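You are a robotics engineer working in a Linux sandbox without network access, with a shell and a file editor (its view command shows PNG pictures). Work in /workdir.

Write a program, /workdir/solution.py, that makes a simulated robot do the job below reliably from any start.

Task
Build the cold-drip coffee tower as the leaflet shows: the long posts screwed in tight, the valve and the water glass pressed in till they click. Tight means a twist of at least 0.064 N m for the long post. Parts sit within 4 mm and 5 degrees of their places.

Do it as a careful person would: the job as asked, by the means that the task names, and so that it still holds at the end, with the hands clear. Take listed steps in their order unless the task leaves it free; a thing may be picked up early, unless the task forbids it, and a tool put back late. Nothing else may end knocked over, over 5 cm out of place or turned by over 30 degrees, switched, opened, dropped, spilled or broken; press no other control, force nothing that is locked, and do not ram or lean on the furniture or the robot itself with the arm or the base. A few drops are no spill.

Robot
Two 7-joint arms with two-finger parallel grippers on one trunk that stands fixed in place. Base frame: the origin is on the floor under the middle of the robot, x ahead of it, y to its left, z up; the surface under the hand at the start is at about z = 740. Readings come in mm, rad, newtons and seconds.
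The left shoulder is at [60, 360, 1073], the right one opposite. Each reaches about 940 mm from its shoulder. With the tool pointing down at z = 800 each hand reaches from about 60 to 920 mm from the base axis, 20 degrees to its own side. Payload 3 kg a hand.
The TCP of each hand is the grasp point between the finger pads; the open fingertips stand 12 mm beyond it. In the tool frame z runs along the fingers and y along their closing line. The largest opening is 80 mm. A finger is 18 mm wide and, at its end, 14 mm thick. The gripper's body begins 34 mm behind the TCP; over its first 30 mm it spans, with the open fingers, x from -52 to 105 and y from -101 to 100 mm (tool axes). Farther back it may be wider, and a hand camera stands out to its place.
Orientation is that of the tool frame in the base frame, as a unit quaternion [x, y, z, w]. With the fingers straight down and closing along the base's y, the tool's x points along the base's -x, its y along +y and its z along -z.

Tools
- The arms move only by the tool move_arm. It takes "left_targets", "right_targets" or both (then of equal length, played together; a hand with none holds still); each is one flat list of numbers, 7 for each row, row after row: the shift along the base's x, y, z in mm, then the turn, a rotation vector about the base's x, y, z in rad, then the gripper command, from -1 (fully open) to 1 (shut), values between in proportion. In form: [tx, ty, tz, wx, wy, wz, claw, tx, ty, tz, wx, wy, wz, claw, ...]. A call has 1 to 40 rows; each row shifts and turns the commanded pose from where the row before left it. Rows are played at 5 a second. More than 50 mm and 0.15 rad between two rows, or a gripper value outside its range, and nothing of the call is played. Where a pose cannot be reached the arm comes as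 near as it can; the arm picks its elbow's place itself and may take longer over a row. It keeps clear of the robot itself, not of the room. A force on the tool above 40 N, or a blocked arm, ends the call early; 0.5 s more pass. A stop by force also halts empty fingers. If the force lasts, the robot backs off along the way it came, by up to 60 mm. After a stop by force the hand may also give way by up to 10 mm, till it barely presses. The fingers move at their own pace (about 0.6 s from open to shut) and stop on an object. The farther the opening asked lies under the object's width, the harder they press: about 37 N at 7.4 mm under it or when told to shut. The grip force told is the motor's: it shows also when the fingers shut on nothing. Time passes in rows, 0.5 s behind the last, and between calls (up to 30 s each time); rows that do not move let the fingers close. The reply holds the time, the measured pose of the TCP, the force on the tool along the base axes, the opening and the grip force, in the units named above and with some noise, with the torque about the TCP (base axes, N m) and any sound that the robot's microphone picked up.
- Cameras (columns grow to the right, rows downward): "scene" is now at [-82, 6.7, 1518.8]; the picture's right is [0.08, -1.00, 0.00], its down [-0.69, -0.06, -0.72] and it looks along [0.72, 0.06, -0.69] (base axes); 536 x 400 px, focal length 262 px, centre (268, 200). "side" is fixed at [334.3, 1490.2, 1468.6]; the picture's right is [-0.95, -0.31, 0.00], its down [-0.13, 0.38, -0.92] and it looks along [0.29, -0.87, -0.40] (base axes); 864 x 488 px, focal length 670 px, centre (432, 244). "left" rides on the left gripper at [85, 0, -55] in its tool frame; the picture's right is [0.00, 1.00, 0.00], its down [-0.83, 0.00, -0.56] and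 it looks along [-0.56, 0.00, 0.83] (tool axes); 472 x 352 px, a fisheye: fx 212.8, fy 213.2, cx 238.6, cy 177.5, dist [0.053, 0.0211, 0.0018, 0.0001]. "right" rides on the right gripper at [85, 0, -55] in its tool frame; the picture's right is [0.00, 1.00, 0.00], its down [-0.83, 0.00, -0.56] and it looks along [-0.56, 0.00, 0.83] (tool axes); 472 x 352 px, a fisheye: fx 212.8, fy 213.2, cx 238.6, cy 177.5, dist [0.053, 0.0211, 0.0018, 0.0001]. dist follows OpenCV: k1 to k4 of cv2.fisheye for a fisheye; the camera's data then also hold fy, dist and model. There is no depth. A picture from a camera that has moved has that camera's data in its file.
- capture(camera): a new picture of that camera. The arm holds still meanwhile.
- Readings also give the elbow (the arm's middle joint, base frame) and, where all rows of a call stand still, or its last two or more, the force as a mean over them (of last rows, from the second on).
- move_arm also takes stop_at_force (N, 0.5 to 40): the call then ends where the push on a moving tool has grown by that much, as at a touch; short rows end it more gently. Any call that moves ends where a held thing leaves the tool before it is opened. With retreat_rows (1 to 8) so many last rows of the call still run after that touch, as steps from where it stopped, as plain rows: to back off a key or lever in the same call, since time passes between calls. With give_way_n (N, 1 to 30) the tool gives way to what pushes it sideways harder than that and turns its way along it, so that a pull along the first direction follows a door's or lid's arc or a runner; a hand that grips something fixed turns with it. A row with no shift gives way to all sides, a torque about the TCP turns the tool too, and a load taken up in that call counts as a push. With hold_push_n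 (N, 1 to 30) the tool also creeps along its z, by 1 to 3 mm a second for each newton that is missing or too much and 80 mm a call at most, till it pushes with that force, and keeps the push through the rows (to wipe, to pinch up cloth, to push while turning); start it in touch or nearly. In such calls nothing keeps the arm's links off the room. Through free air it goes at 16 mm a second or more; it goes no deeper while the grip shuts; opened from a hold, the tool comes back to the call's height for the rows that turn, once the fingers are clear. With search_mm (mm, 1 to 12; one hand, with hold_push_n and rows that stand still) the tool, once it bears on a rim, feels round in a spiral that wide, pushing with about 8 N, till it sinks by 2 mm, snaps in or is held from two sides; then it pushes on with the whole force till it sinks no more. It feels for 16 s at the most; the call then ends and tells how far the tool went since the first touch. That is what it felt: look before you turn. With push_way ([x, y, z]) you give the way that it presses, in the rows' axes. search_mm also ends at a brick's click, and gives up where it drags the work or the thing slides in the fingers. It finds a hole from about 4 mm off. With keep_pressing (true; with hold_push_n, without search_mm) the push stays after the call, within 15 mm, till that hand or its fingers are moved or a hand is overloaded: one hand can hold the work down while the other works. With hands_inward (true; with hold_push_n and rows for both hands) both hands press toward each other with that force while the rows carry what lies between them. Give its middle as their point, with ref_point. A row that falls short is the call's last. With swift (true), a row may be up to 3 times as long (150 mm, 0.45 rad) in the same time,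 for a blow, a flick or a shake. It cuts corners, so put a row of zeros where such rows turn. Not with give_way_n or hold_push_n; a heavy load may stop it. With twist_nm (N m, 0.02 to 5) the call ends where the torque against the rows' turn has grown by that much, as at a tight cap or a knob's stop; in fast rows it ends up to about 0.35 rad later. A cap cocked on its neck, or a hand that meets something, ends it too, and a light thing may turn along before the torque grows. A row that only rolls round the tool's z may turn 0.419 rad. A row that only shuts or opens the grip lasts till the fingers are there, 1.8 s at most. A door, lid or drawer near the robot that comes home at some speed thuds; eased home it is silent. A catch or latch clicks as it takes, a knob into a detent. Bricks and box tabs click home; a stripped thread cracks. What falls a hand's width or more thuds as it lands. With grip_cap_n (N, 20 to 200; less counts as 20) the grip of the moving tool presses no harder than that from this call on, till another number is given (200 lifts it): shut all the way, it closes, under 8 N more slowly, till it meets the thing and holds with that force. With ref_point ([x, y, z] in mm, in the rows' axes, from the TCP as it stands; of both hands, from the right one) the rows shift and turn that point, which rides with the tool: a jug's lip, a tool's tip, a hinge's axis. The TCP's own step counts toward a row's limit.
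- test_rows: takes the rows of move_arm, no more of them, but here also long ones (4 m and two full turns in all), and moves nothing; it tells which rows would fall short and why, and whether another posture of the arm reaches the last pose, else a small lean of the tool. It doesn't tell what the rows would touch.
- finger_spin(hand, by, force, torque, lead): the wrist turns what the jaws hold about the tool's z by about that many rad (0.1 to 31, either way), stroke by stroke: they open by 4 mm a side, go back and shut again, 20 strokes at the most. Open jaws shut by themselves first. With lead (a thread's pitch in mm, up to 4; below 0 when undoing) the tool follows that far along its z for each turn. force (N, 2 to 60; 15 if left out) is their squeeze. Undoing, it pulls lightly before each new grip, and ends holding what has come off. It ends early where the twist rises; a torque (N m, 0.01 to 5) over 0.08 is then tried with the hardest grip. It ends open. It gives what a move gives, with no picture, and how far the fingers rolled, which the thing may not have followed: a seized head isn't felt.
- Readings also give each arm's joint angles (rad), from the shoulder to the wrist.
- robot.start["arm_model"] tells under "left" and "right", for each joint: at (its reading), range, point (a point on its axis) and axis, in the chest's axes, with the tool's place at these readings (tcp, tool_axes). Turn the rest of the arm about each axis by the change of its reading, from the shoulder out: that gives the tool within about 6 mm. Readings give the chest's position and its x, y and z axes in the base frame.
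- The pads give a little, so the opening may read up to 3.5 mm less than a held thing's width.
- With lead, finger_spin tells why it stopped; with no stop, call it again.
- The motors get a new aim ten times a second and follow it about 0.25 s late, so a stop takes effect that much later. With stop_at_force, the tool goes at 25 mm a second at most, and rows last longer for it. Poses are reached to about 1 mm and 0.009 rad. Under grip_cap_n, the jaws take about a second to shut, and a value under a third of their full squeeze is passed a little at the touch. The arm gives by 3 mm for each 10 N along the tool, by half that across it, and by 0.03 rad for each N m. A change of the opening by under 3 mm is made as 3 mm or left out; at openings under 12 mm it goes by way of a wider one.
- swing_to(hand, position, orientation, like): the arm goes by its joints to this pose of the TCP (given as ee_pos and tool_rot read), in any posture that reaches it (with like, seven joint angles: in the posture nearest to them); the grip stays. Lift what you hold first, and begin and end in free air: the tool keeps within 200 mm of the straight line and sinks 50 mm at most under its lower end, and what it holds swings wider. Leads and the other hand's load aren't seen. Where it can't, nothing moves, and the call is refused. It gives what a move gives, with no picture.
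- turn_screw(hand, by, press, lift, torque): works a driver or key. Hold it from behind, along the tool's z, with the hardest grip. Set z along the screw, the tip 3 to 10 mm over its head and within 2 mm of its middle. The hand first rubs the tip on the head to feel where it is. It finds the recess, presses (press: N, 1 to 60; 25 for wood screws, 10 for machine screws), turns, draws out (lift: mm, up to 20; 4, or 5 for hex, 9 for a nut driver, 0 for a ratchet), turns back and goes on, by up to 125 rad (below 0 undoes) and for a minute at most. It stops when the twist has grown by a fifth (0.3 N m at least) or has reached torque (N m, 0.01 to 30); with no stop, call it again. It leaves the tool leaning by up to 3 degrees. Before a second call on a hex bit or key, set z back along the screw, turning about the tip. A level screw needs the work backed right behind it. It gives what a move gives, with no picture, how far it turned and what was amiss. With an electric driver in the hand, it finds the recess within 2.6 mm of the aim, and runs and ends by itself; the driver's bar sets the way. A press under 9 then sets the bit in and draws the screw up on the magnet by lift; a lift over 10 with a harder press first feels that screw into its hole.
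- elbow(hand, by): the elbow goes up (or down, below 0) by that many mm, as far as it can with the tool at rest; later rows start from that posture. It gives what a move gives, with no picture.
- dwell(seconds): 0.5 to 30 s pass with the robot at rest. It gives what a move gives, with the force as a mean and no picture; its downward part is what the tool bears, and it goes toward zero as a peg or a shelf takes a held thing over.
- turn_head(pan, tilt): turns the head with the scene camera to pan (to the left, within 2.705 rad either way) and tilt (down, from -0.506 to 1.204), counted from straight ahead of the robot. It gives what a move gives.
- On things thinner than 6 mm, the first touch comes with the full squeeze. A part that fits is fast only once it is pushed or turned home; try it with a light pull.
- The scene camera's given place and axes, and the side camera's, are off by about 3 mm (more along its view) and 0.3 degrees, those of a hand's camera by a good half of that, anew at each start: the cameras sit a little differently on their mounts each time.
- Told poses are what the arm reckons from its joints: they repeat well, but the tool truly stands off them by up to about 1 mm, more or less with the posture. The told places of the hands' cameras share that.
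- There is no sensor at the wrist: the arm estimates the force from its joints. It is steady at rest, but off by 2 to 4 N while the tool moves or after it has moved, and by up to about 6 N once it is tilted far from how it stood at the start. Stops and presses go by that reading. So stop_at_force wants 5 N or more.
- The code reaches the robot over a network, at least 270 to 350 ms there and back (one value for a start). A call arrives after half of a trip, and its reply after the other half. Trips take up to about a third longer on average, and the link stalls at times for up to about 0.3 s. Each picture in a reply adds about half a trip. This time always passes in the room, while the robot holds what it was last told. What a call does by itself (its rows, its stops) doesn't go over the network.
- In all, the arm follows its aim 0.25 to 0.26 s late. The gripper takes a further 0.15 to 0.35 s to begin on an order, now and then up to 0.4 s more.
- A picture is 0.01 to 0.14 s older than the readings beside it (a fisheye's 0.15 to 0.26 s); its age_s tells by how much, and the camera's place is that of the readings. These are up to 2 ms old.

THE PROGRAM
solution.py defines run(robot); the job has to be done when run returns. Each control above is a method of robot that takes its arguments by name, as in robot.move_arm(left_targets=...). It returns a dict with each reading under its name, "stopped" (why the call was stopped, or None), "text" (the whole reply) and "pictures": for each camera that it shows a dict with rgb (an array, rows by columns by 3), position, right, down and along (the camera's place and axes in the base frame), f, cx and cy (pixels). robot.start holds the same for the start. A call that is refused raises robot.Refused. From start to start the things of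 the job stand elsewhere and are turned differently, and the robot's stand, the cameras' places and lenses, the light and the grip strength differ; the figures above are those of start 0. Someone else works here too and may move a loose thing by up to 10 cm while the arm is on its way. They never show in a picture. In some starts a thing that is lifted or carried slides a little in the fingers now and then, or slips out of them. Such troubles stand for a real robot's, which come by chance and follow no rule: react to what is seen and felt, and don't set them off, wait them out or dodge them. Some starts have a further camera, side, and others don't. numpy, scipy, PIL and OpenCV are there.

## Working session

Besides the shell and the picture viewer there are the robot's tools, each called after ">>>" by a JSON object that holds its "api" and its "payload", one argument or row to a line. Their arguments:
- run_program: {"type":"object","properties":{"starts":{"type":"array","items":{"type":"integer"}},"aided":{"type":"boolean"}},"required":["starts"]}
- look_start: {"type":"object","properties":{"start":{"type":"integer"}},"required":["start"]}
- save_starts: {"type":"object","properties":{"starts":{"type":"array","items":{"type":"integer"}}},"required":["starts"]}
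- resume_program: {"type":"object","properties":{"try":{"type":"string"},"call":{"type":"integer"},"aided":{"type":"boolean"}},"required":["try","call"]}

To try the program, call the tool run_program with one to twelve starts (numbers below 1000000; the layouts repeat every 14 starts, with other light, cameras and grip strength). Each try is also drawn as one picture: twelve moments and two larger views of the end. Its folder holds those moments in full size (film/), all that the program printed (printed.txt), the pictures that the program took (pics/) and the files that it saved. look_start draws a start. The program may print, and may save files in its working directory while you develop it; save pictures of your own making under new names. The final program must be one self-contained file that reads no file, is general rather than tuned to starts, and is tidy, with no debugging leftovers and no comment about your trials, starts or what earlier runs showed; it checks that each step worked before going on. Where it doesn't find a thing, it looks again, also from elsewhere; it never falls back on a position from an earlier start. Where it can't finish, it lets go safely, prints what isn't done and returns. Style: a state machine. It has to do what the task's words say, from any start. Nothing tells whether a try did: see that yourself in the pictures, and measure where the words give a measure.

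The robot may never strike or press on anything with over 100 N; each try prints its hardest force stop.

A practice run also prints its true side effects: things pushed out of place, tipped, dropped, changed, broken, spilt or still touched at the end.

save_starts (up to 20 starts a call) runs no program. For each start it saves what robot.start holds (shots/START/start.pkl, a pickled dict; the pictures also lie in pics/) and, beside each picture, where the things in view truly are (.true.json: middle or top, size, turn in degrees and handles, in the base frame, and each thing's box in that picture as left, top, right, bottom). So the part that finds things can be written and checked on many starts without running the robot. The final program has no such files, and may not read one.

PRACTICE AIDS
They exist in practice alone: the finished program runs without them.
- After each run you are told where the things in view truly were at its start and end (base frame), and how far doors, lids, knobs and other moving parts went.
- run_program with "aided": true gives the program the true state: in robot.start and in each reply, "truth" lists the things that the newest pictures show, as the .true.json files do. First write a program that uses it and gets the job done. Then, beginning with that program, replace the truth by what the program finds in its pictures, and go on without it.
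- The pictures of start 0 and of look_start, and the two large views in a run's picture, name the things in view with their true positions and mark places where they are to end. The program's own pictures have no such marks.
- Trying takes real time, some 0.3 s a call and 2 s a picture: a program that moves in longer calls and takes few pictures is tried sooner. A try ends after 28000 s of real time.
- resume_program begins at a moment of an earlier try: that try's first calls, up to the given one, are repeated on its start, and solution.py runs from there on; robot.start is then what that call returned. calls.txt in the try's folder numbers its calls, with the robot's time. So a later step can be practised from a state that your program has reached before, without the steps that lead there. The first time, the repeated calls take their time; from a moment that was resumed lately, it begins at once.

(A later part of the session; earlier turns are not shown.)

```bash
cd /workdir; cat src/s3_vision.py
```

```text
# ------------------------------------------------------------------------------------------------ vision

# Each material's look as a mix of (share, brightness, warmth, greenness, and the spread of these three),
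# all as logarithms against the table top's colour.
COLOURS = {
    WOOD: [(0.90, -0.07, 0.73, 0.109, 0.21, 0.09, 0.018), (0.10, 0.22, 0.40, 0.065, 0.17, 0.14, 0.023)],
    BIRCH: [(0.89, 0.11, 0.43, 0.101, 0.18, 0.07, 0.018), (0.11, -0.34, 0.49, 0.099, 0.34, 0.08, 0.018)],
    WALNUT: [(0.50, -0.73, 0.74, 0.009, 0.16, 0.11, 0.020), (0.34, -0.98, 0.95, 0.041, 0.19, 0.09, 0.026),
             (0.16, -0.28, 0.39, 0.001, 0.23, 0.14, 0.030)],
    BRASS: [(0.52, -0.93, 1.73, 0.387, 0.19, 0.13, 0.046), (0.30, -0.71, 1.37, 0.301, 0.27, 0.13, 0.050),
            (0.18, -0.31, 1.00, 0.240, 0.34, 0.17, 0.049)],
    GLASS: [(0.60, -0.09, 0.13, 0.098, 0.19, 0.08, 0.022), (0.40, -0.24, 0.23, 0.092, 0.17, 0.09, 0.021)],
    STEEL: [(0.57, -0.24, 0.24, 0.055, 0.23, 0.09, 0.018), (0.27, 0.31, 0.07, 0.043, 0.26, 0.09, 0.018),
            (0.15, -0.41, 0.49, 0.076, 0.17, 0.08, 0.019)],
    WHITE: [(1.00, 0.27, 0.18, 0.060, 0.21, 0.09, 0.018)],
    BLACK: [(0.65, -1.41, 0.18, 0.015, 0.41, 0.13, 0.028), (0.35, -1.89, 0.33, -0.016, 0.26, 0.19, 0.046)],
    FLOOR: [(0.76, -0.15, 0.56, 0.047, 0.26, 0.11, 0.018), (0.24, -1.12, 0.15, 0.048, 0.46, 0.56, 0.055)],
    CLOTH: [(0.64, -0.46, 0.51, -0.088, 0.47, 0.14, 0.056), (0.36, -0.98, 1.05, -0.335, 0.44, 0.24, 0.118)],
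    GROUNDS: [(1.00, -1.70, 0.51, -0.056, 0.20, 0.09, 0.033)],
    HOLE: [(0.64, -2.18, 0.51, -0.078, 0.20, 0.24, 0.057), (0.36, -1.58, 1.06, 0.036, 0.21, 0.16, 0.071)],
}
FAR = 1e4


def told_pose(picture):
    return frame(picture['position'], spin(rotvec(np.c_[picture['right'], picture['down'], picture['along']])))


class Eye:
    """One hand's camera: its lens, its colour balance, its told place on the tool and the correction of that."""

    def __init__(self, picture, tool):
        self.mount = inv(tool) @ told_pose(picture)
        self.focal, self.centre = np.array([picture['f'], picture['fy']]), np.array([picture['cx'], picture['cy']])
        self.dist, self.size = np.array(picture['dist']), np.array(picture['rgb'].shape[1::-1])
        self.fix, self.table_colour, self.hands = np.eye(4), np.array([0.66, 0.46, 0.27]), {}
        self.shape = tuple(self.size[::-1] // 2)
        xy = (grid(np.arange(self.shape[0]), np.arange(self.shape[1]))[:, ::-1] * 2 + 0.5 - self.centre) / self.focal
        angles = np.linspace(0, 1.6, 200)
        angle = np.interp(norm(xy, axis=1), self.bend(angles), angles)
        self.rays = np.c_[unit(xy) * np.sin(angle)[:, None], np.cos(angle)]
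        self.rim = angle > 1.06

    def bend(self, angle):
        k, a = self.dist, angle * angle
        return angle * (1 + a * (k[0] + a * (k[1] + a * (k[2] + a * k[3]))))

    def project(self, P):
        """Pixels and distances of points given in the camera's frame."""
        aside = np.maximum(np.hypot(P[..., 0], P[..., 1]), 1e-9)
        scale = self.bend(np.arctan2(aside, P[..., 2])) / aside
        return self.centre + self.focal * P[..., :2] * scale[..., None], np.hypot(aside, P[..., 2])

    def hand_depth(self, gap):
        """Distance to the own hand along each ray; nought outside the lens's circle."""
        gap = round(gap)
        if gap not in self.hands:
            T = self.mount @ self.fix
            rays, depth = self.rays @ T[:3, :3].T + 1e-9, np.where(self.rim, 0, FAR)
            for block in hand_blocks(gap):
                a, b = (block.low - 2.5 - T[:3, 3]) / rays, (block.high + 2.5 - T[:3, 3]) / rays
                enter, leave = np.minimum(a, b).max(1), np.maximum(a, b).min(1)
                depth = np.where((enter < leave) & (enter > 0), np.minimum(depth, enter), depth)
            self.hands[gap] = depth
        return self.hands[gap]


class View:
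    """A picture of a hand's camera. `held` is what the hand carried at the time."""

    def __init__(self, picture, eye, gap):
        self.eye, self.gap, self.rgb, self.traced, self.held = eye, gap, picture['rgb'], {}, []
        self.told = told_pose(picture)
        self.tool = self.told @ inv(eye.mount)

    @property
    def T(self):
        return self.told @ self.eye.fix

    @cached_property
    def tone(self):
        """Brightness, warmth and greenness of each pixel."""
        r, g, b = np.log(self.rgb / (255 * self.eye.table_colour) * [1.3, 1, 0.6] + 0.08).transpose(2, 0, 1)
        return np.stack([(r + g + b) / 3, r - b, g - (r + b) / 2], -1).astype(np.float32)

    @cached_property
    def materials(self):
        """For each material, how far each pixel looks like it rather than like anything else (0 to 1)."""
        tone = cv2.GaussianBlur(self.tone, (0, 0), 0.7).transpose(2, 0, 1).copy()
        like = np.zeros((len(COLOURS),) + tone.shape[1:], np.float32)
        for material, mix in COLOURS.items():
            for share, *numbers in mix:
                off = sum(((tone[k] - numbers[k]) / numbers[k + 3]) ** 2 for k in range(3))
                like[material] += share / math.prod(numbers[3:]) * (1 + off / 8) ** -5.5
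        usual = like.mean(0) + 0.15 * (like[WOOD] + like[BIRCH] + like[FLOOR]) + 0.01
        return like / (like + usual)

    def project(self, P):
        T = self.T
        return self.eye.project((P - T[:3, 3]) @ T[:3, :3])

    def pixel(self, uv, stride=1):
        """Row and column indices for these pixels."""
        col, row = (np.clip(uv[..., k] + 0.5, 0, self.eye.size[k] - 1).astype(int) // stride for k in range(2))
        return row, col

    def trace(self, thing):
        """The rays that meet the thing's round pieces, at what distance and on what material."""
        local, known = inv(thing.T) @ self.T, self.traced.get(thing.name)
        if known is None or np.abs(known[0] - local).max() > 1 or np.abs(known[0] - local)[:, :3].max() > 0.02:
            model, start = thing.model, local[:3, 3]
            rays, towards = self.eye.rays @ local[:3, :3].T, model.middle - start
            along = rays @ towards
            half = model.radius ** 2 - towards @ towards + along ** 2
            live = np.flatnonzero((half > 0) & (along > -model.radius))
            reached, end = np.maximum(along - np.sqrt(np.abs(half)), 5), along + np.sqrt(np.abs(half))
            met = np.zeros(len(rays), bool)
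            for _ in range(40 if model.rounds else 0):
                gap = model.distance(start + rays[live] * reached[live, None], model.rounds)
                reached[live] += np.maximum(gap, 0.6)
                met[live[gap < 0.4]] = True
                live = live[(gap >= 0.4) & (reached[live] < end[live])]
            material = model.material(start + rays[met] * reached[met, None])
            known = self.traced[thing.name] = local, np.flatnonzero(met), reached[met], material
        return known[1:]

    def cover(self, things):
        """Half-size pictures of the distance to the hand or the nearest of these things, and of what it is made."""
        depth = self.eye.hand_depth(self.gap).copy()
        family = np.zeros(len(depth), np.uint8)
        for thing in things + self.held:
            rays, distance, material = self.trace(thing)
            nearer = distance < depth[rays]
            depth[rays[nearer]], family[rays[nearer]] = distance[nearer], FAMILY[material[nearer]]
        depth = depth.reshape(self.eye.shape).astype(np.float32)
        depth[[0, -1]] = depth[:, [0, -1]] = 0
        return cv2.erode(depth, np.ones((3, 3))), cv2.dilate(family.reshape(self.eye.shape), np.ones((3, 3)))

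    def sight(self, P, cover, material=None):
        """Pixels of these points, and whether each is in sight and not in front of more of that material."""
        uv, distance = self.project(P)
        cell = self.pixel(uv, 2)
        seen = cover[0][cell] > distance - 4
        if material is not None:
            seen &= (cover[0][cell] == FAR) | (cover[1][cell] != FAMILY[material])
        return uv, seen

    def match(self, P, material, cover):
        """For sets of points (..., n, 3) whose first half should show a material and whose second half should not:
        each half's agreement, and the share of it that tells, as (2, ..., 2)."""
        uv, seen = self.sight(P, cover, material)
        agree = (2 * self.materials[(material,) + self.pixel(uv)] - 1) * seen
        halves = seen.shape[:-1] + (2, -1)
        return np.array([agree.reshape(halves).mean(-1) * [1, -1], seen.reshape(halves).mean(-1)])

    def measure(self, thing, reach, cover):
        """Seeks the thing's edges within `reach` pixels. Gives for each its point, its outward way, how far out
        it was found (mm), pixels per mm, how clear it was (0 to 1) and its material."""
        T = thing.T
        eye = (inv(T) @ self.T)[:3, 3]
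        step = max(3 * norm(eye - thing.model.middle) / self.eye.focal[0], 1.5)
        P, tangent, out, material = thing.model.edges(eye, step)
        P, tangent, out = place(T, P), tangent @ T[:3, :3].T, out @ T[:3, :3].T
        uv, seen = self.sight(P, cover)
        P, tangent, out, material, uv = P[seen], tangent[seen], out[seen], material[seen], uv[seen]
        if not len(P):
            return np.zeros((0, 10))
        along = unit(self.project(P + 0.3 * tangent)[0] - uv)
        across = along[:, ::-1] * [1, -1]
        scale = ((self.project(P + 0.3 * out)[0] - uv) * across).sum(1) / 0.3
        across, scale = across * np.sign(scale)[:, None], np.abs(scale)
        ticks = np.arange(-2 * reach - 6, 2 * reach + 7) / 2
        lines = uv[:, None] + ticks[:, None] * across[:, None]
        tone = sum(cv2.remap(self.tone, (lines + side * along[:, None]).astype(np.float32), None, cv2.INTER_CUBIC)
                   for side in (-0.7, 0.7)) / 2
        tone = tone * [1, 1, 1.5] * np.exp(0.5 * tone[..., :1])
        slope = norm(tone[:, 6:-4] + tone[:, 7:-3] - tone[:, 4:-6] - tone[:, 3:-7], axis=-1) / 2
        inside = self.materials[(material[:, None],) + self.pixel(lines)]
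        drop = (inside[:, :-12] + inside[:, 2:-10] - inside[:, 10:-2] - inside[:, 12:]) / 2
        peak = (slope[:, 1:-1] >= slope[:, :-2]) & (slope[:, 1:-1] > slope[:, 2:])
        clear = peak * slope[:, 1:-1] / (slope[:, 1:-1] + 0.12) * np.clip(0.3 + drop, 0.05, 1)
        best = (clear * np.exp(-(ticks[6:-6] / reach) ** 2)).argmax(1)
        rows = np.arange(len(P))
        a, b, c = (slope[rows, best + k] for k in range(3))
        offset = ticks[6 + best] + np.clip((a - c) / np.minimum(a - 2 * b + c, -1e-6), -1, 1) / 4
        return np.c_[P, out, offset / scale, scale, clear[rows, best], material]


def twist(step, about):
    """The rigid motion for a shift (first three) and a turn about a point (last three)."""
    R = spin(step[3:])
    return frame(about + step[:3] - R @ about, R)


def edge_terms(edges, about, reach):
    """Linear terms of a rigid motion about a point, the misfits and the weights, for measured edges."""
    P, out, offset, scale, clear = edges[:, :3], edges[:, 3:6], *edges[:, 6:9].T
    weight = clear * scale ** 2 / (1 + (offset * scale / (0.25 * reach)) ** 2) ** 2
    return np.c_[out, np.cross(P - about, out)], offset, weight


def fit(thing, views, others, spread, reaches=(6, 4, 3, 2, 2), along=()):
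    """Moves a thing, and `along` with it, onto their edges in the views. `spread` is how far it may be off: along
    and about its own axes. Gives the thing at its new pose and the share of the edges that were found there."""
    group, motion, moved = [thing, *along], np.eye(4), np.zeros(6)
    sights = [(member, view, view.cover(others + [t for t in group if t is not member])) for member in group for view in views]
    prior, basis = np.diag(0.6 / np.square(spread)), np.kron(np.eye(2), thing.T[:3, :3])
    for reach in reaches:
        edges = np.concatenate([view.measure(member.at(motion @ member.T), reach, cover) for member, view, cover in sights])
        for _ in range(3):
            middle = place(motion, [thing.middle])[0]
            J, offset, weight = edge_terms(edges, middle, reach)
            J = J @ basis
            step = np.linalg.solve(J.T * weight @ J + prior, J.T @ (weight * offset) - prior @ moved)
            moved += step
            edges[:, 6] -= J @ step
            motion = twist(basis @ step, middle) @ motion
    found = np.minimum(edges[:, 8] / 0.35, 1) * np.exp(-(edges[:, 6] * edges[:, 7]) ** 2 / 1.5)
    weight = (np.bincount(edges[:, 9].astype(int)) + 10.0)[edges[:, 9].astype(int)] ** -0.5
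    return thing.at(motion @ thing.T), found @ weight / (weight.sum() + 1)


def rate(model, middles, ups, views, covers):
    """How well a round model with these middles and axes matches the views' colours (1 at best)."""
    total = np.zeros((2, len(middles), 2))
    for view, cover in zip(views, covers):
        back = view.T[:3, 3] - middles
        slant = np.round(np.degrees(angle_between(back, ups)) / 10).astype(int) * 10
        kinds, which = np.unique(slant, return_inverse=True)
        P, material = (np.array(rows)[which] for rows in zip(*map(model.template, kinds)))
        nearness = (250 / np.maximum(norm(back, axis=1, keepdims=True), 150)) ** 2
        total += nearness * view.match(place(frame(middles, axes(ups, back)), P), material, cover)
    return total[0] / (total[1] + 0.2) @ [0.6, 0.4]


def best_views(point, views, things, count):
    """The nearest views that have this point in sight, and their covers."""
    around = point + 25 * np.r_[np.eye(3), -np.eye(3)[:2]]
    views = [view for view in views if view.sight(around, view.cover([]))[1].mean() > 0.5]
    views = sorted(views, key=lambda view: norm(view.T[:3, 3] - point))[:count]
    return views, [view.cover(things) for view in views]


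def share_of(material, points, views, things, blur=5):
    """How far the views show this material at these points, where no known thing accounts for it."""
    total, sight = np.zeros(len(points)), np.zeros(len(points))
    for view in views:
        uv, seen = view.sight(points, view.cover(things), material)
        weight = seen * (300 / np.maximum(norm(points - view.T[:3, 3], axis=1), 200)) ** 2
        total += weight * cv2.blur(view.materials[material], (blur, blur))[view.pixel(uv)]
        sight += weight
    return total / (sight + 0.4)


def peaks(points, score, count, apart):
    spots, score = [], score.copy()
    while len(spots) < count and score.max() > 0.15:
        spots.append(points[score.argmax()])
        score[norm((points - spots[-1])[:, :2], axis=1) < apart] = 0
    return spots


def foot(model, ups):
    """How far a round model reaches below its middle when its axis points these ways."""
    r, z = model.pieces[0][0].a.T
    return (r * np.hypot(ups[:, :1], ups[:, 1:2]) - (z - model.middle[2]) * ups[:, 2:]).max(1)


def climb(model, middles, ups, views, covers, flat):
    """Improves guesses at a round model's middle and axis by the views' colours. Gives the best unlike poses.
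    `flat` keeps the guesses' height and axis."""
    rng, freedom = np.random.default_rng(0), np.array([[[1, 1, 0]], [[0, 0, 0]]]) if flat else 1
    for noise, count in ((5, 12), (4, 9), (3, 7), (2, 5), (1.2, 4), (0, 3)):
        middles[:, 2] = np.maximum(middles[:, 2], TABLE_Z - 1 + foot(model, ups))
        score, kept = rate(model, middles, ups, views, covers), []
        least = score.max() - 0.12 - 0.05 * noise
        while len(kept) < count and score.max() > least:
            kept.append(score.argmax())
            score[(ups @ ups[kept[-1]] > 0.88) & (norm(middles - middles[kept[-1]], axis=1) < 0.5 * model.radius)] = -9
        again = np.repeat(kept, 30 if noise else 1)
        shake = rng.normal(size=(2, len(again), 3)) * noise * freedom * (np.arange(len(again)) % 30 > 0)[:, None]
        middles, ups = middles[again] + shake[0], unit(ups[again] + shake[1] * 1.5 / model.radius)
    return frame(middles - ups * model.middle[2], axes(ups))


def guesses(model, spot, height=None):
    """Middles and axes for a round model that stands or lies near a spot, or stands at a known height there."""
    rng, large = np.random.default_rng(0), model.radius > 75
    if height is not None:
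        shifts = grid(span(-56, 56, 8), span(-56, 56, 8), [TABLE_Z + height + model.middle[2] - spot[2]])
        return spot + shifts, np.tile(Z, (len(shifts), 1))
    ups = unit(rng.normal(size=(400 if large else 1000, 3)))
    ups[:300 if large else 120], ups[-40:] = Z, -Z
    ups[:, 2] = np.abs(ups[:, 2]) if large else ups[:, 2]
    middles = spot + model.radius * (0.25 * rng.normal(size=ups.shape) + 0.3 * ups * rng.normal(size=(len(ups), 1)))
    middles[:, 2] = TABLE_Z + foot(model, ups) + rng.choice([0, 0, 5, 10, 10, 22, 22 if large else 2, 34], len(ups))
    return middles, ups


def turn_to_holes(thing, views, covers):
    """Turns a disc about its axis till its holes and sockets lie where the views show them."""
    if len(thing.model.pieces) == 1:
        return thing
    marks = np.array([at + [0, 0, solid.a[:, 1].max()] for solid, at in thing.model.pieces[1:]])
    poses = thing.T @ frame(R=turn(Z, np.radians(np.arange(0, 120, 2))))
    score = np.zeros(len(poses))
    for view, cover in zip(views, covers):
        uv, seen = view.sight(place(poses, marks), cover)
        look = np.stack([-cv2.blur(view.tone[..., 0], (3, 3)), 2 * cv2.blur(view.materials[BRASS], (9, 9))])
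        look = look[((np.arange(len(marks)) >= 3).astype(int),) + view.pixel(uv)]
        if seen.any():
            score += ((look - np.median(look[seen])) * seen).sum(1)
    return thing.at(poses[score.argmax()])


LOOSE, FLAT = (8, 8, 8, 0.2, 0.2, 0.1), (6, 6, 0.01, 1e-4, 1e-4, 0.1)


def quality(thing, found, views, covers):
    """How sure it is that the thing is there: by its colours and by its edges."""
    return (rate(thing.model, thing.middle[None], thing.axis[None], views, covers)[0] + found) / 2


def best_pose(thing, middles, ups, views, others, flat=False):
    """The thing in the pose that suits the views best, starting from these guesses, and how sure that is."""
    near, covers = best_views(middles.mean(0), views, others, 6)
    poses = climb(thing.model, middles, ups, near, covers, flat) if near else []
    fitted = [fit(turn_to_holes(thing.at(T), near, covers), near, others, FLAT if flat else LOOSE) for T in poses]
    return max([(t, quality(t, found, near, covers)) for t, found in fitted] + [(thing, 0)], key=lambda pair: pair[1])


def fit_held(thing, view):
    """Finds a held thing anew, also where its weight has made it slide or swing between the fingers."""
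    model, covers, spread = thing.model, [view.cover([])], np.array([0.7, 0.5, 0.7, 0.005, 0.012, 0.01])
    down, weight = unit(-view.tool[2, :3] * [1, 0, 1]), place(inv(view.tool), [thing.middle])[0]
    steps = grid(span(-6, 24, 1.5), span(0, np.clip(angle_about(Y, weight, down), -1, 1), 0.05))
    poses = view.tool @ frame(steps[:, :1] * down, turn(Y, steps[:, 1])) @ inv(view.tool) @ thing.T
    score = rate(model, place(poses, [model.middle])[:, 0], poses[:, :3, 2], [view], covers)
    fitted = [fit(thing, [view], [], spread)]
    for _ in range(6):
        best = score.argmax()
        fitted.append(fit(thing.at(poses[best]), [view], [], 1.5 * spread))
        score[norm((steps - steps[best]) * [1, 30], axis=1) < 2.5] = -9
    rated = np.array([quality(*pair, [view], covers) for pair in fitted])
    note('  held', rated, [round(float(norm(t.middle - thing.middle)), 1) for t, _ in fitted]) if rated.max() > rated[0] + 0.025 else None  # DEBUG
    best = rated.argmax() if rated.max() > rated[0] + 0.04 else 0
    return fitted[best][0], rated[best]


def slide(model, start, scatter, views, others):
    """Shifts and turns a block on the table, about `scatter` from a start, to where its top matches the views."""
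    block, rng, covers = model.pieces[0][0], np.random.default_rng(0), [view.cover(others) for view in views]
    rim = block.edges(None, (block.high - block.low).sum() / 80)
    best, spread = start, np.array(scatter, float)
    for _ in range(7):
        band = np.clip(spread[0] / 2, 6, 50)
        points = np.concatenate([rim[:, :3] + rim[:, 6:9] * band * k for k in (-1.5, -0.5, 0.5, 1.5)])
        steps = rng.normal(size=(200, 3)) * spread * (np.arange(200) > 0)[:, None]
        poses = frame(best[:3, 3] + np.c_[steps[:, :2], np.zeros(200)], turn(Z, steps[:, 2]) @ best[:3, :3])
        P = place(poses, points)
        total = sum(view.match(P, np.array(block.material), cover) for view, cover in zip(views, covers))
        score = (total[0] / (total[1] + 0.5)).mean(-1)
        best, spread = poses[score.argmax()], spread * 0.55
    return best, score.max()


def balance(views):
    """Takes the table top's colour, in the views of one camera, as that camera's measure for all colours."""
    colours = []
    for view in views:
        x, y, _ = view.tool[:3, 3]
        uv, seen = view.sight(grid(span(x - 150, x + 250, 8), span(y - 300, y + 300, 8), [TABLE_Z]), view.cover([]))
        colours.append(view.rgb[view.pixel(uv[seen])] + 1.0)
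    colours = np.concatenate(colours)
    colours = colours[colours[:, 1] > np.percentile(colours[:, 1], 35)]
    warmth = colours[:, 0] / colours[:, 2]
    views[0].eye.table_colour = np.median(colours[warmth > np.percentile(warmth, 60)], 0) / 255


def calibrate(views, things, others):
    """Fits the place of one camera on its hand, together with things that lie flat at known heights."""
    eye, things, size = views[0].eye, list(things), 6 + 3 * len(things)
    prior, moved = np.diag(0.6 / np.square([2, 2, 2] + [0.004] * 3 + [8, 8, 0.1] * len(things))), np.zeros(size)
    for reach in (7, 5, 4, 3, 2, 2):
        normal, right = prior.copy(), -prior @ moved
        for view in views:
            for k, thing in enumerate(things):
                if norm(thing.middle - view.T[:3, 3]) < 450:
                    edges = view.measure(thing, reach, view.cover([t for t in others if t.name != thing.name]))
                    own, offset, weight = edge_terms(edges, thing.middle, reach)
                    J = np.zeros((len(edges), size))
                    J[:, :6] = -edge_terms(edges, view.T[:3, 3], reach)[0] @ np.kron(np.eye(2), view.T[:3, :3])
                    J[:, 6 + 3 * k:9 + 3 * k] = own[:, [0, 1, 5]]
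                    normal, right = normal + 0.1 * J.T * weight @ J, right + 0.1 * J.T @ (weight * offset)
        step = np.linalg.solve(normal, right)
        moved += step
        eye.fix = eye.fix @ twist(step[:6], np.zeros(3))
        things = [thing.at(twist(np.array([x, y, 0, 0, 0, yaw]), thing.middle) @ thing.T)
                  for thing, (x, y, yaw) in zip(things, step[6:].reshape(-1, 3))]
    eye.hands.clear()
```

```bash
cd /workdir; cat src/s4_world.py src/s5_arm.py
```

```text
# ------------------------------------------------------------------------------------------------- world

PARTS = {'base': BASE, 'flask': FLASK, **dict.fromkeys(LONG_POSTS, LONG_POST), 'cup shelf': CUP_SHELF,
         'grounds cup': CUP, 'drip screen': SCREEN, **dict.fromkeys(SHORT_POSTS, SHORT_POST), 'top shelf': TOP_SHELF,
         'valve': VALVE, 'water glass': WATER_GLASS, 'lid': LID}
DISCS = ['base', 'cup shelf', 'top shelf']
LOOSE_PARTS = ['flask', 'grounds cup', 'drip screen', 'valve', 'water glass', 'lid']
GLASSWARE = ['flask', 'grounds cup', 'water glass']
TELLTALES = {BASE: [WALNUT], CUP_SHELF: [WALNUT], TOP_SHELF: [WALNUT], LID: [WALNUT], FLASK: [GLASS],
             CUP: [GLASS, GROUNDS], WATER_GLASS: [GLASS], SCREEN: [STEEL], VALVE: [BLACK], LONG_POST: [BRASS],
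             SHORT_POST: [BRASS]}
SURE = 0.4


def level(T, height):
    return frame((T[0, 3], T[1, 3], height), axes(Z, T[:3, 0]))


def clash(a, b):
    """Whether two things claim much the same room."""
    if norm(a.middle - b.middle) > a.model.radius + b.model.radius:
        return False
    a, b = sorted((a, b), key=lambda thing: thing.model.radius)
    gaps = b.distance(place(a.T, a.model.surface(6)))
    alike = a.model.radius > 0.6 * b.model.radius and norm(a.middle - b.middle) < 0.55 * a.model.radius
    return alike or np.mean(gaps < -2) > 0.1 or gaps.min() < -8


class World:
    """Where things are, as far as it is known, and which parts sit in the tower."""

    def __init__(self):
        self.things, self.table, self.built = {}, None, []

    def __getitem__(self, name):
        return self.things[name]

    def put(self, thing):
        self.things[thing.name] = thing

    def others(self, *names):
        return [thing for name, thing in self.things.items() if name not in names]

    def seat(self, name):
        return Thing(name, PARTS[name], self['base'].T @ STEPS[name].seat)

    def later(self, name):
        """The other things as they will be when this part's turn has come."""
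        before = list(STEPS)[:list(STEPS).index(name)]
        return self.others(name, *before) + [self.seat(part) for part in before]

    def set_base(self, T):
        self.put(self['base'].at(level(T, TABLE_Z)))
        for name in self.built:
            self.put(self.seat(name))

    def refit_tower(self, views, *loose):
        """Fits the tower anew, as one body. Gives the base's pose just as these views show it."""
        others, start, rng, best = self.others('base', *self.built, *loose), self['base'], np.random.default_rng(0), (None, -1)
        for scatter in (0, 0, 1, 1, 1, 2, 2, 2):
            shake = twist(rng.normal(size=6) * [5, 5, 0, 0, 0, 0.08] * scatter, start.middle)
            base, *parts = (self[name].at(shake @ self[name].T) for name in ['base'] + self.built)
            reaches = (9, 6, 4, 3, 2, 2) if best[0] is None else (18, 13, 9, 6, 4, 3, 2, 2)
            best = max(best, fit(base, views, others, (4, 4, 1.5, 0.005, 0.005, 0.04), reaches, parts), key=lambda pair: pair[1])
            if best[1] > 0.48:
                break
        base, found = best
        note('tower', found, scatter, base.T[:3, 3] - start.T[:3, 3], np.degrees(rotvec(base.T[:3, :3] @ start.T[:3, :3].T)))  # DEBUG
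        if found < 0.3:
            return start.T
        self.set_base(base.T)
        return base.T

    def true_seat(self, name, views):
        """A part's seat just as these views show it: by the tower, and then by the parts that take it."""
        base, step = self.refit_tower(views, name), STEPS[name]
        tower = {part: self[part].at(base @ inv(self['base'].T) @ self[part].T) for part in ['base'] + self.built}
        drawn, seen = [], []
        for support in step.supports:
            others = [tower.get(thing.name, thing) for thing in self.others(support, name)]
            thing, _ = fit(tower[support], views, others, (0.6, 0.6, 0.01, 1e-4, 1e-4, 0.008), (3, 2, 2))
            marks = circle_of_three(0) if support in DISCS else [np.zeros(3)]
            drawn.append(place(tower[support].T, marks))
            seen.append(place(thing.T, marks))
        drawn, seen = np.concatenate(drawn), np.concatenate(seen)
        spokes = drawn - drawn.mean(0)
        yaw = np.cross(spokes, seen - drawn)[:, 2].sum() / ((spokes ** 2).sum() + 1)
        note('supports', (seen - drawn).mean(0), np.degrees(yaw)) if norm((seen - drawn).mean(0)) > 0.3 else None  # DEBUG
        return twist(np.r_[(seen - drawn).mean(0), yaw * Z], drawn.mean(0)) @ base @ step.seat

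    def follow(self, name, views):
        """Finds a loose part anew at or near its known place. Gives how sure that is."""
        thing, sureness = self.refit(name, views, (1.5, 1.5, 1.5, 0.03, 0.03, 0.03))
        note('follow', sureness, thing.middle - self[name].middle, np.degrees(angle_between(thing.axis, self[name].axis)))  # DEBUG
        if sureness < SURE + 0.14:
            rival, better = best_pose(thing, *guesses(thing.model, thing.middle), views, self.others(name))
            note('  rival', better, rival.middle - thing.middle, np.degrees(angle_between(thing.axis, rival.axis)))  # DEBUG
            if better > sureness + 0.06:
                thing, sureness = rival, better
        if sureness > SURE:
            self.put(thing)
            if thing.axis[2] > 0.999:
                self.put(thing.at(frame(thing.middle, axes(Z, thing.T[:3, 0])) @ frame(-thing.model.middle)))
                self.put(self.refit(name, views, (1, 1, 1, 1e-4, 1e-4, 0.03))[0])
        return sureness

    def find(self, names, views, heights=None):
        """Searches the table for parts that may be taken for each other, perhaps standing at known heights.
        Gives the names of those not found."""
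        for name in names:
            self.things.pop(name, None)
        points = grid(span(480, 1050, 8), span(-650, 750, 8), TABLE_Z + np.array([8, 20, 32, 46, 60]))
        known, size, spots = self.others(), PARTS[names[0]].radius, {}
        for material in {material for name in names for material in TELLTALES[PARTS[name]]}:
            spots[material] = peaks(points, share_of(material, points, views, known, 61 if size > 75 else 5), 10, 1.3 * size)
        options = {name: [(None, 0)] for name in names}
        for batch in (slice(len(names) + 1), slice(len(names) + 1, None)):
            for name, height in zip(names, heights or [None] * len(names)):
                for spot in (spot for material in TELLTALES[PARTS[name]] for spot in spots[material][batch]):
                    starts = guesses(PARTS[name], spot, height)
                    thing, sureness = best_pose(Thing(name, PARTS[name]), *starts, views, known, height is not None)
                    if sureness > SURE and not any(clash(thing, other) for other in known):
                        options[name].append((thing, sureness))
            for choice in sorted(product(*options.values()), key=lambda choice: -sum(sureness for _, sureness in choice)):
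                things = [thing for thing, _ in choice if thing]
                if not any(clash(a, b) for a, b in combinations(things, 2)):
                    break
            if min(sureness for _, sureness in choice) > SURE + 0.12:
                break
        for thing in things:
            self.put(thing)
        self.debug = getattr(self, 'debug', []) + [[[(round(float(q), 2), t.name, t.middle.round().astype(int).tolist()) for t, q in sorted(o[1:], key=lambda c: -c[1])[:3]]] for o in options.values()]  # DEBUG
        return [name for name in names if name not in self.things]

    def refit(self, name, views, spread=LOOSE):
        """Fits a known thing anew. Gives it at its new pose, and how sure that is."""
        others = self.others(name)
        near, covers = best_views(self[name].middle, views, others, 6)
        if not near:
            return self[name], 0
        thing, found = fit(self[name], near, others, spread)
        return thing, quality(thing, found, near, covers) if name in PARTS else found

    def find_fixtures(self, views):
        """Places the boards under their shelves, calibrates the cameras by them, and finds table and leaflet."""
        for name, model, shelf in (('post board', POST_BOARD, 'cup shelf'), ('glass board', GLASS_BOARD, 'top shelf')):
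            seat = frame(SHELF_SEATS[PARTS[shelf]])
            near, covers = best_views(self[shelf].middle, views, self.others(), 6)
            starts = frame(self[shelf].T[:3, 3], turn(Z, np.radians([0, 90, 180, 270]))) @ inv(seat)
            pose, _ = max((slide(model, T, (12, 12, 0.25), near, self.others()) for T in starts), key=lambda r: r[1])
            self.put(Thing(name, model, pose))
            self.put(self.refit(name, views, FLAT)[0])
            for kind, seats in POST_SEATS.items() if model is POST_BOARD else ():
                for post_name, at in zip([n for n in PARTS if PARTS[n] is kind], seats):
                    self.put(Thing(post_name, kind, self[name].T @ frame(at)))
        flat = DISCS + ['post board', 'glass board']
        for eye in {view.eye for view in views}:
            calibrate([view for view in views if view.eye is eye], [self[name] for name in flat], self.others())
        for name in flat:
            self.put(self.refit(name, views, FLAT)[0])
        x, y, _ = self['base'].middle
        table, _ = slide(TABLE, frame((x - 170, y, TABLE_Z)), (60, 80, 0.03), views, self.others())
        starts = frame(table[:3, 3] + grid([430], [-300, 0, 300], [0]), table[:3, :3] @ LEAFLET_LEAN)
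        leaflet, _ = max((slide(LEAFLET, T, (60, 90, 0.12), views, self.others()) for T in starts), key=lambda r: r[1])
        self.table = Thing('table', TABLE, table)
        self.put(Thing('leaflet', LEAFLET, leaflet))

    def understand(self, views):
        """Finds everything in views of the whole table. Gives the names of the parts that are missing."""
        self.things = {}
        if self.find(DISCS, views, [SHELF_SEATS.get(PARTS[name], 0 * Z)[2] for name in DISCS]):
            return [name for name in PARTS if name not in self.things]
        self.find_fixtures(views)
        astray = []
        for name in LONG_POSTS + SHORT_POSTS:
            thing, sureness = self.refit(name, views, (3, 3, 0.5, 0.03, 0.03, 0.01))
            self.put(thing)
            if sureness < SURE:
                astray.append(name)
        groups = [GLASSWARE, ['valve'], ['drip screen'], ['lid']] + [[name] for name in astray]
        return [name for group in groups for name in self.find(group, views)]


# --------------------------------------------------------------------------------------------------- arms

def two_turns(a, b, u, v, sign):
    """The angles about a and b that take u to v; nan where there are none."""
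    c, n = a @ b, np.cross(a, b)
    x, y = (c * (u @ b) - v @ a) / (c * c - 1), (c * (v @ a) - u @ b) / (c * c - 1)
    rest = ((u * u).sum(-1) - x * x - y * y - 2 * x * y * c) / (n @ n)
    between = x[:, None] * a + y[:, None] * b + (sign * np.sqrt(np.where(rest < 0, np.nan, rest)))[:, None] * n
    return angle_about(a, between, v), angle_about(b, u, between)


class Arm:
    """Kinematics of one arm: a ball shoulder, an elbow, a two-axis wrist and the tool's roll."""

    def __init__(self, model, chest):
        self.at, (self.low, self.high) = np.array(model['at']), np.array(model['range']).T
        self.point, self.axis = place(chest, model['point']), unit(model['axis']) @ chest[:3, :3].T
        self.tool = chest @ frame(model['tcp'], spin(rotvec(np.array(model['tool_axes']).T)))
        self.shoulder, self.elbow, self.wrist = self.point[[0, 3, 4]]
        self.sense = np.sign(self.axis[6] @ self.tool[:3, 2])
        self.rolls = span(self.low[6] + 0.1, self.high[6] - 0.1, 0.15)

    def forward(self, q):
        """The tool's pose, the elbow and the wrist for joint angles (..., 7)."""
        change, R, shift, points = np.asarray(q) - self.at, np.eye(3), np.zeros(3), []
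        for i in range(7):
            points.append(mul(R, self.point[i]) + shift)
            R = R @ turn(self.axis[i], change[..., i])
            shift = points[-1] - mul(R, self.point[i])
        return frame(shift, R) @ self.tool, points[3], points[4]

    def inverse(self, T):
        """All postures for the tool poses (n, 4, 4): the index of the pose and the joint angles of each."""
        axis, T = self.axis, T @ inv(self.tool)
        R6 = T[:, None, :3, :3] @ turn(axis[6], self.at[6] - self.rolls)
        reach = self.shoulder - place(T, self.point[6:]) - mul(R6, self.wrist - self.point[6])
        fore, upper = self.wrist - self.elbow, self.shoulder - self.elbow
        cos = (fore @ fore + upper @ upper - (reach ** 2).sum(-1)) / (2 * norm(fore) * norm(upper))
        pose, roll = (np.repeat(index, 2) for index in np.nonzero(np.abs(cos) < 1))
        R6, bend, sign = R6[pose, roll], angle_about(axis[3], fore, upper), np.resize([1, -1], len(pose))
        d4 = bend - np.sign(bend) * np.arccos(cos[pose, roll])
        R4 = turn(axis[3], d4)
        d5, d6 = two_turns(axis[4], axis[5], mul(R6.swapaxes(1, 2), reach[pose, roll]), upper @ R4 - fore, sign)
        keep = np.repeat(np.flatnonzero(np.isfinite(d5)), 2)
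        R3 = (R6 @ (R4 @ turn(axis[4], d5) @ turn(axis[5], d6)).swapaxes(1, 2))[keep]
        d1, d2 = two_turns(axis[0], axis[1], np.tile(axis[2], (len(keep), 1)), R3 @ axis[2], np.resize([1, -1], len(keep)))
        d3 = angle_about(axis[2], axis[1], mul((turn(axis[0], d1) @ turn(axis[1], d2)).swapaxes(1, 2), R3 @ axis[1]))
        q = np.c_[d1, d2, d3, d4[keep], d5[keep], d6[keep], self.rolls[roll[keep]] - self.at[6]] + self.at
        middle = (self.low + self.high) / 2
        q = (q - middle + np.pi) % (2 * np.pi) - np.pi + middle
        within = ((q > self.low + 0.08) & (q < self.high - 0.08)).all(1)
        return pose[keep][within], q[within]

    def strain(self, q):
        """How awkward postures are: near the joints' ends, stretched out, or with the elbow swung aside."""
        room = np.minimum(q - self.low, self.high - q)
        return (6 * (np.maximum(0.5 - room, 0) ** 2).sum(-1) + 8 * np.maximum(1.0 - q[..., 3], 0) ** 2
                + q ** 2 @ [0.1, 0, 0.3, 0, 0.1, 0, 0] + np.maximum(np.abs(q[..., 1]) - 1.2, 0) * 3)

    def postures(self, T, like=None):
        """The easiest posture for each tool pose and its cost, which is infinite for poses out of reach."""
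        pose, q = self.inverse(T)
        cost = self.strain(q) + (0 if like is None else np.abs(q - like).sum(1))
        order = np.argsort(-cost)
        best, costs = np.tile(self.at, (len(T), 1)), np.full(len(T), np.inf)
        best[pose[order]], costs[pose[order]] = q[order], cost[order]
        return best, costs

    def balls(self, q):
        """Balls round the wrist and the forearm, for joint angles (n, 7)."""
        T, elbow, wrist = self.forward(q)
        side = 55 * unit(np.cross(T[:, :3, 2], wrist - T[:, :3, 3]))
        centres = [wrist + side, wrist - side] + [wrist + share * (elbow - wrist) for share in span(0, 1, 0.2)]
        return np.concatenate([np.stack(centres, 1), np.full((len(q), len(centres), 1), 70)], -1)


def packed(block, radius, margin):
    """Balls (centre, radius) that fill a block, and points along the two long edges of its far face."""
    low, high = block.low, block.high
    inner = grid(*[span(a + radius, max(b - radius, a + radius), 1.3 * radius) for a, b in zip(low, high)])
    edge = grid([low[0], high[0]], span(low[1], high[1], max(1.3 * radius, 15)), [high[2]])
    return np.r_[np.c_[inner, np.full(len(inner), radius + margin)], np.c_[edge, np.full(len(edge), margin)]]


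@cache
def hand_balls(gap):
    """Balls round the hand, in the tool's frame. Those of the bulky parts include a margin."""
    sizes = [(21, 4), (16, 4)] + [(4.5, 0)] * 2 + [(4.5, 0.5)] * 2 + [(9, 1)] * 2
    camera = [(95, 0, -65, 28), (72, 0, -80, 20), (45, 0, -88, 20)]
    flange = [(0, 0, z, 54) for z in (-150, -190, -225)]
    flange += [(60 * math.cos(a), 60 * math.sin(a), -135, 32) for a in np.arange(8) * np.pi / 4]
    return np.concatenate([packed(block, *size) for block, size in zip(hand_blocks(gap), sizes)] + [camera, flange])


def part_balls(model, T=np.eye(4)):
    points = place(T, model.surface(max(model.radius / 6, 7)))
    return np.c_[points, np.zeros(len(points))]


def carried(T, balls):
    """Balls (n, 4) given in the frames T (..., 4, 4), as (..., n, 4)."""
    centres = place(T, balls[:, :3])
    return np.concatenate([centres, np.broadcast_to(balls[:, 3:], centres.shape[:-1] + (1,))], -1)


def clearance(balls, things, most=30):
    """The least distance of each set of balls (..., n, 4) from the table and these things, up to `most`."""
    flat = balls.reshape(-1, 4)
    lowest = flat[:, 2] - flat[:, 3]
    gaps = np.minimum(lowest - TABLE_Z, most)
    low = np.arange(len(flat))
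    for thing in sorted(things, key=lambda thing: -thing.top):
        low = near = low[lowest[low] < thing.top + most]
        for k in (1, 0):
            near = near[np.abs(flat[near, k] - thing.middle[k]) < thing.model.radius + flat[near, 3] + most]
        if len(near):
            gaps[near] = np.minimum(gaps[near], thing.distance(flat[near, :3]) - flat[near, 3])
    return gaps.reshape(balls.shape[:-1]).min(-1)


def joint_line(a, b, step):
    return a + span(0, 1, step / max(np.abs(b - a) @ [1, 1, 0.6, 0.6, 0.4, 0.4, 0.2], 1e-6))[:, None] * (b - a)


def find_way(arm, start, goal, balls, things, toll):
    """Postures that lead from one posture to another clear of the things, or None. Detours go up and towards the
    shoulder; `toll` gives an extra cost for tool poses on the way."""
    def room(q):
        return np.minimum(clearance(carried(arm.forward(q)[0], balls), things), clearance(arm.balls(q), things))

    def detours(q):
        T = arm.forward(q)[0]
        inward = unit((arm.shoulder - T[:3, 3]) * [1, 1, 0])
        shifts = grid([0, 40, 90, 150, 230, 320], [0, 50, 120, 200, 300])[1:] @ [Z, inward]
        found, cost = arm.postures(frame(T[:3, 3] + shifts, T[:3, :3]), q)
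        found = found[cost < np.inf]
        return np.r_[[q], found[room(found) > 25]] if len(found) else q[None]

    def length(a, b):
        path = arm.forward(a[..., None, :] + span(0, 1, 0.2)[:, None] * (b - a)[..., None, :])[0]
        steps = norm(np.diff(path[..., :3, 3], axis=-2), axis=-1)
        return (steps * (1 + toll(path[..., 1:, :, :]))).sum(-1) + 30 * np.abs(b - a).sum(-1)

    @cache
    def free(a, b):
        q = joint_line(ends[a], ends[b], 0.02)
        along = span(0, 1, 1 / max(len(q) - 1, 1)) * np.abs(ends[b] - ends[a]).max()
        gaps = room(q)
        return (gaps > np.minimum(20, np.minimum(gaps[0] + 40 * along, gaps[-1] + 40 * along[::-1]) - 2)).all()

    outs, ins = detours(start), detours(goal)
    ends = np.r_[outs, ins]
    cost = length(start, outs)[:, None] + length(outs[:, None], ins[None]) + length(ins, goal)
    for a, b in zip(*np.unravel_index(np.argsort(cost, axis=None), cost.shape)):
        b += len(outs)
        if free(0, a) and free(b, len(outs)) and free(a, b):
            return ends[[0, a, b, len(outs)]]
    return None
```

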